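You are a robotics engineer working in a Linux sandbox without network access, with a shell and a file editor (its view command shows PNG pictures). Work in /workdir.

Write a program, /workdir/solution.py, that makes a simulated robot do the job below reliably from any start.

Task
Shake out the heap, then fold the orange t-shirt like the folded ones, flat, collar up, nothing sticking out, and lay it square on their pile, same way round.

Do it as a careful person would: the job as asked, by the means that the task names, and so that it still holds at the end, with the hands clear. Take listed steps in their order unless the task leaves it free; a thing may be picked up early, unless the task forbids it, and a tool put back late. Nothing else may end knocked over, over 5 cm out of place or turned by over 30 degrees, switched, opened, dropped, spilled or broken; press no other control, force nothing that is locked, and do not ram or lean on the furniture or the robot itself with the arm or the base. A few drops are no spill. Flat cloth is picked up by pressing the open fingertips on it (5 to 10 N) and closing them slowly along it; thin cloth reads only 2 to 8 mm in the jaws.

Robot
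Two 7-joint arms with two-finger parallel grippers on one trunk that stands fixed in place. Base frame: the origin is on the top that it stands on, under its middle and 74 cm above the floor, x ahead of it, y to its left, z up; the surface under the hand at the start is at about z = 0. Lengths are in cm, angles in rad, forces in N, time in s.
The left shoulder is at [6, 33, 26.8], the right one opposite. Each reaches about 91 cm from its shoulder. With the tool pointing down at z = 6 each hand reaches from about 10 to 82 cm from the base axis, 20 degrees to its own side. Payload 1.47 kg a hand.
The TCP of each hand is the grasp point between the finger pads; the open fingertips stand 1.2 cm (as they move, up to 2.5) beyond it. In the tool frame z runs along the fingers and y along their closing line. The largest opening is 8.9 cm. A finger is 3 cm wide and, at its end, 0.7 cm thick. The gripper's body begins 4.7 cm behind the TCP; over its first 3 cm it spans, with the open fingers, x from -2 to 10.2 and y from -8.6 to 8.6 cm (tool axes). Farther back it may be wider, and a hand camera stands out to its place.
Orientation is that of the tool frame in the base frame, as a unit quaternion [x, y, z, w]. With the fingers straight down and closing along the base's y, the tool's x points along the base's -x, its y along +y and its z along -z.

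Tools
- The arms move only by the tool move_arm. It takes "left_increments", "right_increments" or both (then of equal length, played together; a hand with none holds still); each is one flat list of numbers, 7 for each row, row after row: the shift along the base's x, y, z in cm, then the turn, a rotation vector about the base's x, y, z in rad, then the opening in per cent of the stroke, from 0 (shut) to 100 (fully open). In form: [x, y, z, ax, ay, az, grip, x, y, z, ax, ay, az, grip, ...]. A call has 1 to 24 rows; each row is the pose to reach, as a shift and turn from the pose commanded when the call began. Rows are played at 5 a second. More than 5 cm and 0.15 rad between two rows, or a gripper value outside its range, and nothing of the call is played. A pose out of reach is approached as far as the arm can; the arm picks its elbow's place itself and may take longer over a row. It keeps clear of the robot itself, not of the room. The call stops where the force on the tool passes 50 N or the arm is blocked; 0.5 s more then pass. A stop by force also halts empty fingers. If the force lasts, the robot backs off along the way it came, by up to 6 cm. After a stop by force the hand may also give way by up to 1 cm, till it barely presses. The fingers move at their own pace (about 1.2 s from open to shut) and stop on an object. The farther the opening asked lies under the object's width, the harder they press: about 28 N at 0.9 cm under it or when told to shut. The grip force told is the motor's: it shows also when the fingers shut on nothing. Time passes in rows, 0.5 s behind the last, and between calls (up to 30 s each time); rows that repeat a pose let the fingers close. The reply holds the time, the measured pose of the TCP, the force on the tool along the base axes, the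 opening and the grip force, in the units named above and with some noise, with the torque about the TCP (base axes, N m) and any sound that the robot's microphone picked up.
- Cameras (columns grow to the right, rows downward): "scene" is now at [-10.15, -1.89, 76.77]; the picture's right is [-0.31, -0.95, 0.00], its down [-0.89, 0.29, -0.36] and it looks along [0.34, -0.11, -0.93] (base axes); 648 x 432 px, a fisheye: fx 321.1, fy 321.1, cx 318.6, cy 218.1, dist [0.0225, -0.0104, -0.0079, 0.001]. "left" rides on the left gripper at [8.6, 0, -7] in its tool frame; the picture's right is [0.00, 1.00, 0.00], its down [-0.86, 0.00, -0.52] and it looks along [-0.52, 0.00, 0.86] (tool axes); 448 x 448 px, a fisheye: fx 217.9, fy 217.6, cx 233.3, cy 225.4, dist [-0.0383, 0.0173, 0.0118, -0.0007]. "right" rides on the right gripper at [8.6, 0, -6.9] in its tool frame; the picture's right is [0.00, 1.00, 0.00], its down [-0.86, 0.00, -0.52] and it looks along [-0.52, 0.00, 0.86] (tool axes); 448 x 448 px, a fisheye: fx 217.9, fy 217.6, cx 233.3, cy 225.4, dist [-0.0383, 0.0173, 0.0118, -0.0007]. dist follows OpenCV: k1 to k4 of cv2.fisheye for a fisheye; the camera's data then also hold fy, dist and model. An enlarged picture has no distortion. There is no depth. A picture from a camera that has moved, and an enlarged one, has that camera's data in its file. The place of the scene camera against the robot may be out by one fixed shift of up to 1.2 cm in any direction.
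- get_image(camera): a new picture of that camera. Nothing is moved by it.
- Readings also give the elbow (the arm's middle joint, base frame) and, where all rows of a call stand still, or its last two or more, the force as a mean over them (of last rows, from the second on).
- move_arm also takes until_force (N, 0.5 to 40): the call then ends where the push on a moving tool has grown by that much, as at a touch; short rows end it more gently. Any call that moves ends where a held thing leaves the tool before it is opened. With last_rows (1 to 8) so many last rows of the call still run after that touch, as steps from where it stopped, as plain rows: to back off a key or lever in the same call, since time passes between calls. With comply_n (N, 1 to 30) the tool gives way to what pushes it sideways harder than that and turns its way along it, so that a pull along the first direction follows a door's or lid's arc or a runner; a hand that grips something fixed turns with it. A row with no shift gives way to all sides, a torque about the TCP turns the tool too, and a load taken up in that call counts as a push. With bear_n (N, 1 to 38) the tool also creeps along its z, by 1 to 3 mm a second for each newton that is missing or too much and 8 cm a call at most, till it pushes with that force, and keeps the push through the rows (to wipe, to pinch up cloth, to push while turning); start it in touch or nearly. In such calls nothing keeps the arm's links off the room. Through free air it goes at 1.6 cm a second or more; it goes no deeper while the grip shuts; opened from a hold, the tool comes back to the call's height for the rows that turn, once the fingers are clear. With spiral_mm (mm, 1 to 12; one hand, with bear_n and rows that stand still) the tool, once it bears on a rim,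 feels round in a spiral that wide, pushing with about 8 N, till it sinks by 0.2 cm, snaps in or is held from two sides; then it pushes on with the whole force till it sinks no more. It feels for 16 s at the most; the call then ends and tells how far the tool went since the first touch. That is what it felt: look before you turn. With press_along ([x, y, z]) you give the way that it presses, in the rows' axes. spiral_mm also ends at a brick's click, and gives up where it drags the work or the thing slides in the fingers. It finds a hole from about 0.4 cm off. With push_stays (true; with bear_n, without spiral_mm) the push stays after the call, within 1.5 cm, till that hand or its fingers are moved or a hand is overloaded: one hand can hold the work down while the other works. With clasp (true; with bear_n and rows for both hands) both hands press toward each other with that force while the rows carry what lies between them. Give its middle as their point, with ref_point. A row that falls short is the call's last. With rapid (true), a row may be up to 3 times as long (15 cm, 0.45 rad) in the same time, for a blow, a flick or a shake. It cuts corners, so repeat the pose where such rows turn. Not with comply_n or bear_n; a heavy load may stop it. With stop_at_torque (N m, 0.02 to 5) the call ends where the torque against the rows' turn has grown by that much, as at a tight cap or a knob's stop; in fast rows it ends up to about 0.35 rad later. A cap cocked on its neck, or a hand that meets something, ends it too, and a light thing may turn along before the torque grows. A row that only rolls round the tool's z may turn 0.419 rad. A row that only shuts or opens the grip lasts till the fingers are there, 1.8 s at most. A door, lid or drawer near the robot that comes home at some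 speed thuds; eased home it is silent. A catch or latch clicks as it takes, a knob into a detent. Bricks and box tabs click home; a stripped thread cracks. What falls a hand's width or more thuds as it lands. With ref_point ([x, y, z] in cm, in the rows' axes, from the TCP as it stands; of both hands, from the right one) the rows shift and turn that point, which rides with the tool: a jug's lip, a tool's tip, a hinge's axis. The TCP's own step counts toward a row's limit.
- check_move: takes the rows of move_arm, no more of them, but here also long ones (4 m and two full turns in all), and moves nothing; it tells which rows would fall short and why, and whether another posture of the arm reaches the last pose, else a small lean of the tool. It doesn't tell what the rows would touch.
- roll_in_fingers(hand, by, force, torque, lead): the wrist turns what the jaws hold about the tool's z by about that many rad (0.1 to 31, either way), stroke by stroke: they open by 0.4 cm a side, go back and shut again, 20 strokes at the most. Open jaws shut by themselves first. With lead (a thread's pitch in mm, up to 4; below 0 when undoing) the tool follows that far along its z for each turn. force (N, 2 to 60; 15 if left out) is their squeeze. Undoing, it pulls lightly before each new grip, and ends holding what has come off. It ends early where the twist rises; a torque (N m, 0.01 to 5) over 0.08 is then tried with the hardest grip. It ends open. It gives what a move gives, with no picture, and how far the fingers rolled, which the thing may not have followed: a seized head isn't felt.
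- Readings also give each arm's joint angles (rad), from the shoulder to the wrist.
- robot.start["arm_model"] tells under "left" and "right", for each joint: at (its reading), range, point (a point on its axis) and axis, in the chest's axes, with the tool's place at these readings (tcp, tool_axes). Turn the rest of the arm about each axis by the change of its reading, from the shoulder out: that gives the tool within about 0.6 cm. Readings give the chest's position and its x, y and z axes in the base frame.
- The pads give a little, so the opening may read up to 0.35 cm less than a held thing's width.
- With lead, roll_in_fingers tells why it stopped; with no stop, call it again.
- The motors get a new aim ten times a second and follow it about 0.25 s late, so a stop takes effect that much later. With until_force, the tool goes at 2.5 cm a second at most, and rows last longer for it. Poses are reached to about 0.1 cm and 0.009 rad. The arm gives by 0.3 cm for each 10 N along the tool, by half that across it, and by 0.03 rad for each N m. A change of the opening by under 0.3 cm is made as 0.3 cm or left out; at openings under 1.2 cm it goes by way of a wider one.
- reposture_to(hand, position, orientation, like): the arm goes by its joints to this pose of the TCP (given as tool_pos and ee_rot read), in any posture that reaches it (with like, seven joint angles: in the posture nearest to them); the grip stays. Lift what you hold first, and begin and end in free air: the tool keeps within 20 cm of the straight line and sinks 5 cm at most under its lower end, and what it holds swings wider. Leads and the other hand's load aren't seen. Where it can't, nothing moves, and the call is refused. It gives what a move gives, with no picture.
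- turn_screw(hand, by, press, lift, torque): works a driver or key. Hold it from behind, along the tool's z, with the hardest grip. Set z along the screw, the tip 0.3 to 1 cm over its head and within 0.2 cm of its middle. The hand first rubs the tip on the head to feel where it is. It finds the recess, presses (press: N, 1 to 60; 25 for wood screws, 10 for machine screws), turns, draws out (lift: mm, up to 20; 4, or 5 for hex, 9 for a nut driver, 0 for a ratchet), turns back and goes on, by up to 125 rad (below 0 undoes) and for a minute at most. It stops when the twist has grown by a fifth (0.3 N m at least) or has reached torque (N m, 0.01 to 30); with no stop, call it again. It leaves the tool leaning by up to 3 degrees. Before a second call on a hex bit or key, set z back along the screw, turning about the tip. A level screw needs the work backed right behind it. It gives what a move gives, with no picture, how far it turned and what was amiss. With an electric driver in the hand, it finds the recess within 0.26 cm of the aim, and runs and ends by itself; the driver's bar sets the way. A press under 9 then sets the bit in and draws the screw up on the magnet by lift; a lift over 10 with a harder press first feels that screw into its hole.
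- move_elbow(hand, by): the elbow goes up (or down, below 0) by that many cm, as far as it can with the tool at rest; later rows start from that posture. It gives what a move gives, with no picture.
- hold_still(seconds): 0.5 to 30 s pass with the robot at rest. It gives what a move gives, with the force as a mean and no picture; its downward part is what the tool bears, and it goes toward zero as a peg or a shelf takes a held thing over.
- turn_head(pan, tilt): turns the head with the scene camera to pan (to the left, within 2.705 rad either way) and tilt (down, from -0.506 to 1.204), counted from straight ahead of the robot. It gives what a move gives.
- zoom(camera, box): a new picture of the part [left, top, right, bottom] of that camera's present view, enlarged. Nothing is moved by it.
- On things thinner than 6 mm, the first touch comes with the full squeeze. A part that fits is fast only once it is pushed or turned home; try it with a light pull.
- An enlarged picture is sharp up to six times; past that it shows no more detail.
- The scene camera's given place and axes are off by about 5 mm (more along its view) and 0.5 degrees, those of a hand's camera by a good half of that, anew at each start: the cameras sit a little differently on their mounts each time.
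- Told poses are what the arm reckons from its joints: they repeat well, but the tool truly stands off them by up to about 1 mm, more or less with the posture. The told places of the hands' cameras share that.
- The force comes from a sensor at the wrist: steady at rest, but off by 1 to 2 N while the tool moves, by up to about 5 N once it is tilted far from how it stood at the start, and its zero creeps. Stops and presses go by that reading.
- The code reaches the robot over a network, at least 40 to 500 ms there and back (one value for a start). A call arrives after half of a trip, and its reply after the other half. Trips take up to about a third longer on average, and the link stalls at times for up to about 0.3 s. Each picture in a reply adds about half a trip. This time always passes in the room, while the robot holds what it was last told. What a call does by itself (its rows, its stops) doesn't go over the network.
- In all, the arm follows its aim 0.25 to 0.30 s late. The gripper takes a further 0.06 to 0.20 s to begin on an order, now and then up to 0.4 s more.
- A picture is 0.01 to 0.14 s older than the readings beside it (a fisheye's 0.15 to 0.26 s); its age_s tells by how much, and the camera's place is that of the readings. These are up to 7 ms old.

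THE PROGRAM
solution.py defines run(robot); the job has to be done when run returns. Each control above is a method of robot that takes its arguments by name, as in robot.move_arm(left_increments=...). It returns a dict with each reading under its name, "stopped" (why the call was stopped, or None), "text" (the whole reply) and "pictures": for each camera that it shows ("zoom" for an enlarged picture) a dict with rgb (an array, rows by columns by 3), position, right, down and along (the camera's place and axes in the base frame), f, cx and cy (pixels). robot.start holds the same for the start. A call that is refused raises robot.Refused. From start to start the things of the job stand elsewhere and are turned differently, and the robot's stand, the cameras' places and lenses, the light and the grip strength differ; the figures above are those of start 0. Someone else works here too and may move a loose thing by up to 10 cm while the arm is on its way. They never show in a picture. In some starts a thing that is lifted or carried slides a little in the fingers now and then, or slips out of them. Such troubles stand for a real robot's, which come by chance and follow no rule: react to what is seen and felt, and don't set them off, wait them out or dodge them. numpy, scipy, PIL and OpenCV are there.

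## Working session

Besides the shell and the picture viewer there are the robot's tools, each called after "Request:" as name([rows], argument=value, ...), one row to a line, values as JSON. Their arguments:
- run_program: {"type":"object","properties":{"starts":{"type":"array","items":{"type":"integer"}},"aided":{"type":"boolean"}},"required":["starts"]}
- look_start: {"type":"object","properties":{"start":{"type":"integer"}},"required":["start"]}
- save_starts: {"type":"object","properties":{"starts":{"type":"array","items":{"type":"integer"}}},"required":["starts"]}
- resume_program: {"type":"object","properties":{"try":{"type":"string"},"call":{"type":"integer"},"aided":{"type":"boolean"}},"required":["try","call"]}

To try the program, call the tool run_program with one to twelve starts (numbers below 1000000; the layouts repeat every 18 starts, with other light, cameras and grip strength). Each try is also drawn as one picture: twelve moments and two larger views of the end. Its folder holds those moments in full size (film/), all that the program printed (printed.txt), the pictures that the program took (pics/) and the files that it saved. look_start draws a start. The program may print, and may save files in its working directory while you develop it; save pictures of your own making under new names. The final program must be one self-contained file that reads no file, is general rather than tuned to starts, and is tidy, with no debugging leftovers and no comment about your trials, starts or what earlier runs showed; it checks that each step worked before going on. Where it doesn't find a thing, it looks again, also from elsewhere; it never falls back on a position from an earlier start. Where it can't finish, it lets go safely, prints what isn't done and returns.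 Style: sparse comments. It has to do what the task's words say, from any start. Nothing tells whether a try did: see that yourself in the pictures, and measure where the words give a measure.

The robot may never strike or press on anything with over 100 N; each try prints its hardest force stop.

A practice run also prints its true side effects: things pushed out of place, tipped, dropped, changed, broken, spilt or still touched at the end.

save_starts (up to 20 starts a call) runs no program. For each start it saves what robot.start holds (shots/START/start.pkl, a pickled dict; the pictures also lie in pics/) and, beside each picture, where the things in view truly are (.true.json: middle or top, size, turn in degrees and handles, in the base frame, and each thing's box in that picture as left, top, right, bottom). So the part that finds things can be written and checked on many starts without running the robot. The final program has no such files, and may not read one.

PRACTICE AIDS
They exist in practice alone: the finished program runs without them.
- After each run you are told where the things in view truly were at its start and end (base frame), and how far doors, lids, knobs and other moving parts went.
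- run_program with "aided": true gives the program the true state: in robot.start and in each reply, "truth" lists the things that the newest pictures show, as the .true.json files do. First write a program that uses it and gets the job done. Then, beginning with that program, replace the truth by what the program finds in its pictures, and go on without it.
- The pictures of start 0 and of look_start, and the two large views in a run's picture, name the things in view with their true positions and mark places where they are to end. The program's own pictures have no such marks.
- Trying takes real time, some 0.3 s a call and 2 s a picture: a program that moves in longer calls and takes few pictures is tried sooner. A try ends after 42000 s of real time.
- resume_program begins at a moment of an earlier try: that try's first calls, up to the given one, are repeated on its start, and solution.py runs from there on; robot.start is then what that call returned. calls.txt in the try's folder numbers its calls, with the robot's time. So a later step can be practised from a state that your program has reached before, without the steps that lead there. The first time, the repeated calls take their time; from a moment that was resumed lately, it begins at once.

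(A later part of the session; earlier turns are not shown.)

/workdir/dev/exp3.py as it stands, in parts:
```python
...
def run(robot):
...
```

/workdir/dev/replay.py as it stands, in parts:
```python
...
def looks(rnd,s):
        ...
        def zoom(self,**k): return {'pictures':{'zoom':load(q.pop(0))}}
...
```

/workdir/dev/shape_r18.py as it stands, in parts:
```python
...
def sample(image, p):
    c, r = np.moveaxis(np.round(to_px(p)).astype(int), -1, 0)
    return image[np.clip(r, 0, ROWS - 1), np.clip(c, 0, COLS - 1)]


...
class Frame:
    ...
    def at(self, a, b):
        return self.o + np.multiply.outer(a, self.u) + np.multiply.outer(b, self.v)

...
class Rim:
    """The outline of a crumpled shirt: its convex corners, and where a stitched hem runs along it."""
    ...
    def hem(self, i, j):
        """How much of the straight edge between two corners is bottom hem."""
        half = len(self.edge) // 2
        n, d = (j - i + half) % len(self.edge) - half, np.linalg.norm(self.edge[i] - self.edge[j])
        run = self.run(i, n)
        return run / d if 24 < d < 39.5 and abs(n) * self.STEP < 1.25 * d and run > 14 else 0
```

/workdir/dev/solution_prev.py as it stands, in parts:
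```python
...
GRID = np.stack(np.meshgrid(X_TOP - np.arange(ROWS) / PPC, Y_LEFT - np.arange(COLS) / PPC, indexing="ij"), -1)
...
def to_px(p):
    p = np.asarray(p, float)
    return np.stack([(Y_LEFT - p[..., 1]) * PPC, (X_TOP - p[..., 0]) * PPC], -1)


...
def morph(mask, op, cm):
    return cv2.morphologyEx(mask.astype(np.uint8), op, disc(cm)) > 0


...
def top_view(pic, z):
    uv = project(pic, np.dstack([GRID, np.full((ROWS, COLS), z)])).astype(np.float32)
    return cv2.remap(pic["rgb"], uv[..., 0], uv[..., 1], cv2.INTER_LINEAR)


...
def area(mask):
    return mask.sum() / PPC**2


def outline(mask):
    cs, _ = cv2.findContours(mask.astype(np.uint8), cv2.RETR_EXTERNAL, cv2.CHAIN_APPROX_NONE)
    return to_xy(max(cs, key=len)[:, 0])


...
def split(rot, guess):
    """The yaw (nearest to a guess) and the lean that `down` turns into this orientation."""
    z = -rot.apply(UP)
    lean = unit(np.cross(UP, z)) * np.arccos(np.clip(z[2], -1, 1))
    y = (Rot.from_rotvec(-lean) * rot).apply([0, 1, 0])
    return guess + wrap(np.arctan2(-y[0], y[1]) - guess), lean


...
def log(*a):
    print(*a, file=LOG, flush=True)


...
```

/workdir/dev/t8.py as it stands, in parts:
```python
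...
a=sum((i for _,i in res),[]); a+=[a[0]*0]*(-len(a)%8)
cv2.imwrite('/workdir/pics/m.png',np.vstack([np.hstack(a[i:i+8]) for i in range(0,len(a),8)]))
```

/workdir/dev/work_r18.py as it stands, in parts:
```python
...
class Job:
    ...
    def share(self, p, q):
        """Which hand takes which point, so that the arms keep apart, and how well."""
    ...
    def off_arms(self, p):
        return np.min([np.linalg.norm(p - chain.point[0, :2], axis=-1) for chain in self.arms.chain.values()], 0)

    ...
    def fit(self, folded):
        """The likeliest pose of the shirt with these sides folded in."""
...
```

```bash
cd /workdir; cat > dev/t16.py <<'E'
"""t16.py ROUND start.look,...: corner pairs with a stitched run"""
from replay import *
from itertools import combinations
import multiprocessing as mp
rnd=int(sys.argv[1]); want={}
for a in sys.argv[2].split(','): want.setdefault(int(a.split('.')[0]),[]).append(int(a.split('.')[1]))
def one(s):
    out=[];ims=[]
    for n,J,t in looks(rnd,s):
        if n not in want[s]: continue
        e=S.outline(J.mask); rim=S.Rim(J.mask,J.zoom(e)); at=rim.edge
        free=(J.off_arms(at) > 16) & ~S.sample(J.by_pile, at) & (at[:, 0] + 1.3 * np.maximum(np.abs(at[:, 1]) - 3, 0) > 10) & (at[:, 0] > 5)
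        out.append(f"{s}.{n} area {S.area(J.mask):.0f} hem {np.array(t['own_corners'])[:2,:2].tolist()} corners {[(at[i].round().tolist(),bool(free[i])) for i in rim.corners]}")
        f=J.fit(()); out.append(f'    fit o {f.o.round(1)} turn {f.turn:.2f} off {f.off:.2f} over {f.over:.0f} warp {f.warp.round(2)}')
        for i,j in combinations(rim.corners,2):
            half=len(at)//2; k=(j-i+half)%len(at)-half; d=np.linalg.norm(at[i]-at[j]); run=rim.run(i,k)
            if run>9 and d<44 and abs(k)*.25<1.6*d: out.append(f'    {at[i].round()} {at[j].round()} d {d:.1f} len/d {abs(k)*.25/d:.2f} run {run} all {rim.stitched[(i+np.sign(k)*np.arange(abs(k)))%len(at)].mean():.2f} room {J.share(at[i],at[j])[1]:.0f} hem {rim.hem(i,j):.2f}')
    return out
for o in mp.Pool(6).map(one,list(want)): print('\n'.join(o))
E
cd dev; python3 t16.py 18 289.3,289.4,280.3,274.3,256.6,256.10,256.12,294.8,294.11,294.13,294.14,294.16,294.18,292.7,292.8,292.10,292.12,292.14,253.4,258.3,276.4
```

```text
289.3 area 1346 hem [[30.3, 14.1], [51.4, 21.5]] corners [([54.0, 21.0], True), ([30.0, 14.0], True), ([26.0, -13.0], True), ([22.0, -22.0], True), ([46.0, -29.0], True), ([57.0, -26.0], True)]
    fit o [ 75.6 -12.1] turn 2.84 off 0.14 over 66 warp [1.07 0.07]
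    [54. 21.] [30. 14.] d 25.1 len/d 1.10 run 27.5 all 1.00 room 13 hem 1.10
    [30. 14.] [ 22. -22.] d 36.9 len/d 1.17 run 12.0 all 0.28 room 37 hem 0.00
    [ 26. -13.] [ 22. -22.] d 9.6 len/d 1.09 run 10.5 all 1.00 room 10 hem 0.00
    [ 26. -13.] [ 46. -29.] d 25.9 len/d 1.47 run 11.75 all 0.59 room 18 hem 0.00
    [ 26. -13.] [ 57. -26.] d 34.2 len/d 1.52 run 16.5 all 0.63 room 17 hem 0.00
    [ 22. -22.] [ 46. -29.] d 25.2 len/d 1.09 run 10.5 all 0.43 room 16 hem 0.00
    [ 22. -22.] [ 57. -26.] d 35.6 len/d 1.17 run 16.5 all 0.54 room 11 hem 0.46
289.4 area 1567 hem [[56.1, 15.8], [29.3, 20.6]] corners [([57.0, -14.0], True), ([58.0, 15.0], True), ([51.0, 19.0], True), ([27.0, 20.0], True), ([17.0, -0.0], True), ([9.0, -7.0], True), ([28.0, -22.0], True), ([59.0, -24.0], True)]
    fit o [15.7  6.8] turn -0.43 off 0.51 over 22 warp [1.05 0.01]
    [ 57. -14.] [58. 15.] d 29.6 len/d 1.23 run 18.5 all 0.54 room 30 hem 0.62
    [ 57. -14.] [51. 19.] d 33.4 len/d 1.36 run 27.5 all 0.63 room 33 hem 0.00
    [58. 15.] [27. 20.] d 31.8 len/d 1.11 run 10.25 all 0.62 room 25 hem 0.00
    [58. 15.] [ 59. -24.] d 39.0 len/d 1.21 run 18.75 all 0.59 room 39 hem 0.48
    [51. 19.] [ 59. -24.] d 42.8 len/d 1.31 run 27.75 all 0.66 room 43 hem 0.00
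    [27. 20.] [ 9. -7.] d 32.5 len/d 1.26 run 12.5 all 0.30 room 32 hem 0.00
    [27. 20.] [ 28. -22.] d 42.9 len/d 1.57 run 13.25 all 0.20 room 43 hem 0.00
    [17. -0.] [ 9. -7.] d 10.1 len/d 1.07 run 10.75 all 1.00 room 10 hem 0.00
    [17. -0.] [ 28. -22.] d 24.6 len/d 1.51 run 11.5 all 0.31 room 25 hem 0.00
280.3 area 1390 hem [[17.6, -23.8], [28.8, 8.1]] corners [([55.0, 16.0], True), ([47.0, 12.0], True), ([28.0, 8.0], True), ([18.0, -23.0], False), ([58.0, -25.0], True)]
    fit o [16.5 -6.4] turn -0.09 off 0.13 over 2 warp [ 0.94 -0.08]
    [28.  8.] [ 18. -23.] d 33.4 len/d 1.09 run 36.25 all 1.00 room 33 hem 1.09
274.3 area 1001 hem [[34.4, 8.5], [51.4, 18.7]] corners [([53.0, 18.0], True), ([30.0, 11.0], True), ([24.0, -17.0], True), ([24.0, -22.0], True), ([53.0, -28.0], True)]
    fit o [ 74.4 -17.2] turn 2.76 off 0.06 over 17 warp [1.01 0.09]
    [53. 18.] [30. 11.] d 24.3 len/d 1.12 run 20.0 all 0.89 room 14 hem 0.82
    [ 24. -17.] [ 53. -28.] d 30.8 len/d 1.25 run 18.75 all 0.51 room 14 hem 0.61
    [ 24. -22.] [ 53. -28.] d 29.1 len/d 1.15 run 18.75 all 0.59 room 11 hem 0.64
256.6 area 1486 hem [[30.7, 22.2], [47.3, 19.1]] corners [([51.0, 21.0], True), ([29.0, 22.0], True), ([14.0, -1.0], True), ([7.0, -8.0], True), ([35.0, -25.0], True), ([54.0, -20.0], True)]
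    fit o [ 12.3 -16.4] turn 0.55 off 0.62 over 18 warp [ 1.02 -0.03]
    [51. 21.] [29. 22.] d 22.1 len/d 1.05 run 10.5 all 0.72 room 17 hem 0.00
    [51. 21.] [14. -1.] d 43.0 len/d 1.32 run 12.0 all 0.42 room 31 hem 0.00
    [51. 21.] [ 54. -20.] d 40.9 len/d 1.08 run 10.5 all 0.45 room 41 hem 0.00
    [29. 22.] [ 7. -8.] d 36.8 len/d 1.19 run 12.25 all 0.39 room 36 hem 0.00
    [14. -1.] [ 7. -8.] d 9.9 len/d 1.06 run 10.5 all 1.00 room 10 hem 0.00
    [14. -1.] [ 35. -25.] d 31.4 len/d 1.51 run 11.25 all 0.46 room 28 hem 0.00
    [ 7. -8.] [ 35. -25.] d 33.0 len/d 1.11 run 10.5 all 0.31 room 24 hem 0.00
256.10 area 1094 hem [[10.7, 6.2], [17.6, -0.4]] corners [([55.0, -0.0], True), ([46.0, 8.0], True), ([41.0, 10.0], True), ([35.0, 12.0], True), ([12.0, 17.0], True), ([11.0, -14.0], True), ([55.0, -9.0], True)]
    fit o [9.6 1. ] turn 0.02 off 0.14 over 0 warp [0.87 0.02]
    [12. 17.] [ 11. -14.] d 31.5 len/d 1.06 run 17.5 all 0.81 room 31 hem 0.56
256.12 area 1188 hem [[10.4, 4.7], [11.0, -3.2]] corners [([51.0, 6.0], True), ([45.0, 13.0], True), ([31.0, 17.0], True), ([29.0, 17.0], True), ([10.0, 17.0], True), ([10.0, -17.0], True), ([52.0, 0.0], True)]
    fit o [55.9 10.9] turn 3.48 off 0.46 over 9 warp [ 0.87 -0.1 ]
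294.8 area 1318 hem [[57.2, 3.4], [61.7, -11.1]] corners [([64.0, 8.0], True), ([21.0, 6.0], True), ([15.0, -15.0], True), ([62.0, -23.0], True)]
    fit o [66.2 -8.6] turn 3.12 off 0.04 over 0 warp [ 0.88 -0.05]
    [64.  8.] [ 62. -23.] d 31.2 len/d 1.08 run 25.25 all 0.84 room 31 hem 0.81
294.11 area 1237 hem [[26.0, 3.5], [19.5, -14.3]] corners [([65.0, 1.0], True), ([18.0, -20.0], True), ([55.0, -25.0], True)]
    fit o [ 67.4 -13.8] turn 3.05 off 0.09 over 0 warp [ 0.85 -0.05]
294.13 area 1196 hem [[46.5, -21.7], [57.7, -32.5]] corners [([59.0, 7.0], True), ([35.0, 11.0], True), ([31.0, 1.0], True), ([37.0, -32.0], True), ([61.0, -34.0], True)]
    fit o [82.3 -6.3] turn 3.41 off 0.13 over 55 warp [ 1.03 -0.07]
    [ 37. -32.] [ 61. -34.] d 24.4 len/d 1.11 run 20.0 all 0.74 room 2 hem 0.82
294.14 area 1104 hem [[51.0, -25.4], [45.2, -29.0]] corners [([59.0, 13.0], True), ([47.0, 12.0], True), ([32.0, -25.0], True), ([65.0, -33.0], True)]
    fit o [ 83.9 -25.5] turn 2.73 off 0.08 over 29 warp [1.02 0.04]
    [ 32. -25.] [ 65. -33.] d 34.0 len/d 1.12 run 22.5 all 0.73 room 8 hem 0.66
294.16 area 1168 hem [[52.0, -28.2], [43.5, -31.4]] corners [([64.0, 10.0], True), ([48.0, 10.0], True), ([32.0, -28.0], True), ([65.0, -34.0], True)]
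    fit o [ 82.5 -30.3] turn 2.68 off 0.11 over 25 warp [1.03 0.02]
    [ 32. -28.] [ 65. -34.] d 33.3 len/d 1.17 run 31.75 all 0.81 room 6 hem 0.95
294.18 area 939 hem [[55.2, -27.7], [45.2, -27.8]] corners [([60.0, 12.0], True), ([36.0, -21.0], True), ([65.0, -37.0], True)]
    fit o [77.6  5.8] turn 3.87 off 0.12 over 0 warp [ 0.94 -0.03]
    [ 36. -21.] [ 65. -37.] d 33.5 len/d 1.15 run 25.5 all 0.73 room 14 hem 0.76
292.7 area 1380 hem [[15.4, 16.3], [18.7, -15.3]] corners [([53.0, 12.0], True), ([16.0, 17.0], True), ([18.0, -17.0], True), ([41.0, -20.0], True), ([55.0, -18.0], True)]
    fit o [14.5  0.3] turn 0.00 off 0.03 over 3 warp [0.94 0.01]
292.8 area 1282 hem [[49.0, 10.7], [47.5, -22.4]] corners [([52.0, 11.0], True), ([23.0, 17.0], True), ([32.0, -28.0], True), ([51.0, -23.0], True)]
    fit o [65.6 -1.5] turn 3.37 off 0.10 over 15 warp [0.94 0.02]
292.10 area 1406 hem [[50.8, 14.5], [51.6, -16.2]] corners [([54.0, 14.0], True), ([29.0, 17.0], True), ([20.0, 21.0], True), ([26.0, -29.0], True), ([34.0, -25.0], True), ([56.0, -17.0], True)]
    fit o [66. -1.] turn 3.35 off 0.13 over 35 warp [ 1.03 -0.03]
    [ 26. -29.] [ 56. -17.] d 32.7 len/d 1.17 run 9.5 all 0.25 room 30 hem 0.00
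292.12 area 1337 hem [[52.6, 10.0], [48.5, -18.9]] corners [([17.0, 17.0], True), ([21.0, -24.0], True), ([27.0, -24.0], True), ([54.0, -20.0], True), ([55.0, 10.0], True)]
    fit o [14.8 -3.6] turn -0.01 off 0.12 over 16 warp [0.96 0.01]
    [ 27. -24.] [55. 10.] d 43.7 len/d 1.44 run 12.25 all 0.30 room 42 hem 0.00
    [ 54. -20.] [55. 10.] d 29.4 len/d 1.16 run 12.25 all 0.48 room 29 hem 0.00
292.14 area 1370 hem [[49.7, 13.7], [49.9, -16.9]] corners [([54.0, 14.0], True), ([21.0, 19.0], True), ([26.0, -28.0], True), ([34.0, -23.0], True), ([55.0, -18.0], True)]
    fit o [65.5 -1. ] turn 3.19 off 0.01 over 3 warp [0.94 0.03]
    [54. 14.] [21. 19.] d 33.4 len/d 1.07 run 10.25 all 0.29 room 27 hem 0.00
253.4 area 719 hem [[31.1, 8.2], [53.0, 20.7]] corners [([56.0, 21.0], True), ([32.0, 15.0], True), ([32.0, 9.0], True), ([39.0, -9.0], True), ([56.0, -26.0], True)]
    fit o [ 72.5 -15.6] turn 2.60 off 0.16 over 0 warp [0.88 0.01]
    [56. 21.] [32. 15.] d 25.1 len/d 1.12 run 27.0 all 0.96 room 13 hem 1.08
    [56. 21.] [32.  9.] d 27.0 len/d 1.27 run 33.25 all 0.97 room 18 hem 0.00
258.3 area 722 hem [[34.4, 7.5], [57.2, 12.2]] corners [([59.0, 12.0], True), ([34.0, 6.0], True), ([43.0, -18.0], True), ([61.0, -33.0], True)]
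    fit o [88.   5.6] turn 3.55 off 0.14 over 26 warp [ 0.98 -0.  ]
    [59. 12.] [34.  6.] d 26.1 len/d 1.11 run 22.5 all 0.85 room 15 hem 0.86
276.4 area 1250 hem [[58.2, 12.3], [40.0, -11.8]] corners [([65.0, -36.0], True), ([60.0, 12.0], True), ([39.0, -3.0], True), ([30.0, -5.0], True), ([34.0, -29.0], True), ([41.0, -38.0], True), ([64.0, -45.0], True)]
    fit o [77.8 -3.1] turn 3.67 off 0.06 over 18 warp [0.98 0.01]
    [ 65. -36.] [ 34. -29.] d 31.9 len/d 1.53 run 12.75 all 0.41 room 6 hem 0.00
    [60. 12.] [30. -5.] d 34.8 len/d 1.23 run 11.75 all 0.57 room 27 hem 0.00
    [39. -3.] [30. -5.] d 9.9 len/d 1.07 run 10.5 all 1.00 room 8 hem 0.00
    [39. -3.] [ 34. -29.] d 26.6 len/d 1.38 run 11.25 all 0.31 room 27 hem 0.00
    [39. -3.] [ 41. -38.] d 34.8 len/d 1.41 run 12.75 all 0.49 room 34 hem 0.00
    [30. -5.] [ 41. -38.] d 34.9 len/d 1.11 run 12.75 all 0.35 room 31 hem 0.00
    [ 34. -29.] [ 41. -38.] d 11.4 len/d 1.09 run 12.5 all 1.00 room 8 hem 0.00
    [ 34. -29.] [ 64. -45.] d 34.0 len/d 1.14 run 13.0 all 0.34 room 10 hem 0.00
```

```bash
cd /workdir; cat > dev/t17.py <<'E'
"""t17.py ROUND start.look,...: most creased spot"""
from replay import *
import multiprocessing as mp
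rnd=int(sys.argv[1]); want={}
for a in sys.argv[2].split(','): want.setdefault(int(a.split('.')[0]),[]).append(int(a.split('.')[1]))
def one(s):
    ims=[]
    for n,J,t in looks(rnd,s):
        if n not in want[s]: continue
        rgb=S.top_view(J.pic,0.4); v=J.view
        shade=np.log(rgb[...,0].astype(np.float32)+5)
        plain=S.morph(J.mask&(v.red>np.median(v.red[J.mask])-0.15),cv2.MORPH_ERODE,0.8)
        d=np.abs(cv2.GaussianBlur(shade,(0,0),1)-cv2.GaussianBlur(shade,(0,0),3))*plain
        e=cv2.GaussianBlur(d,(0,0),2.5*S.PPC)
        p=S.GRID.reshape(-1,2)[(e*plain).argmax()]
        im=rgb[...,::-1].copy(); px=lambda p:S.to_px(p).astype(int)
        cv2.circle(im,px(p),9,(255,0,255),2)
        for c in t['own_corners'][2:]: cv2.circle(im,px(c[:2]),3,(0,255,0),-1)
        im=im[20:380,220:580]; cv2.putText(im,f'{s}.{n}',(4,14),0,0.5,(255,255,0),1); ims.append(im)
    return ims
a=sum(mp.Pool(6).map(one,list(want)),[]); a+=[a[0]*0]*(-len(a)%5)
cv2.imwrite('/workdir/pics/m.png',np.vstack([np.hstack(a[i:i+5]) for i in range(0,len(a),5)]))
E
cd dev; python3 t17.py 18 256.9,256.10,256.11,256.12,256.13,294.7,294.8,294.10,294.11,294.13,294.14,294.16,294.18,294.20,294.22
```

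```text
(no output)
```

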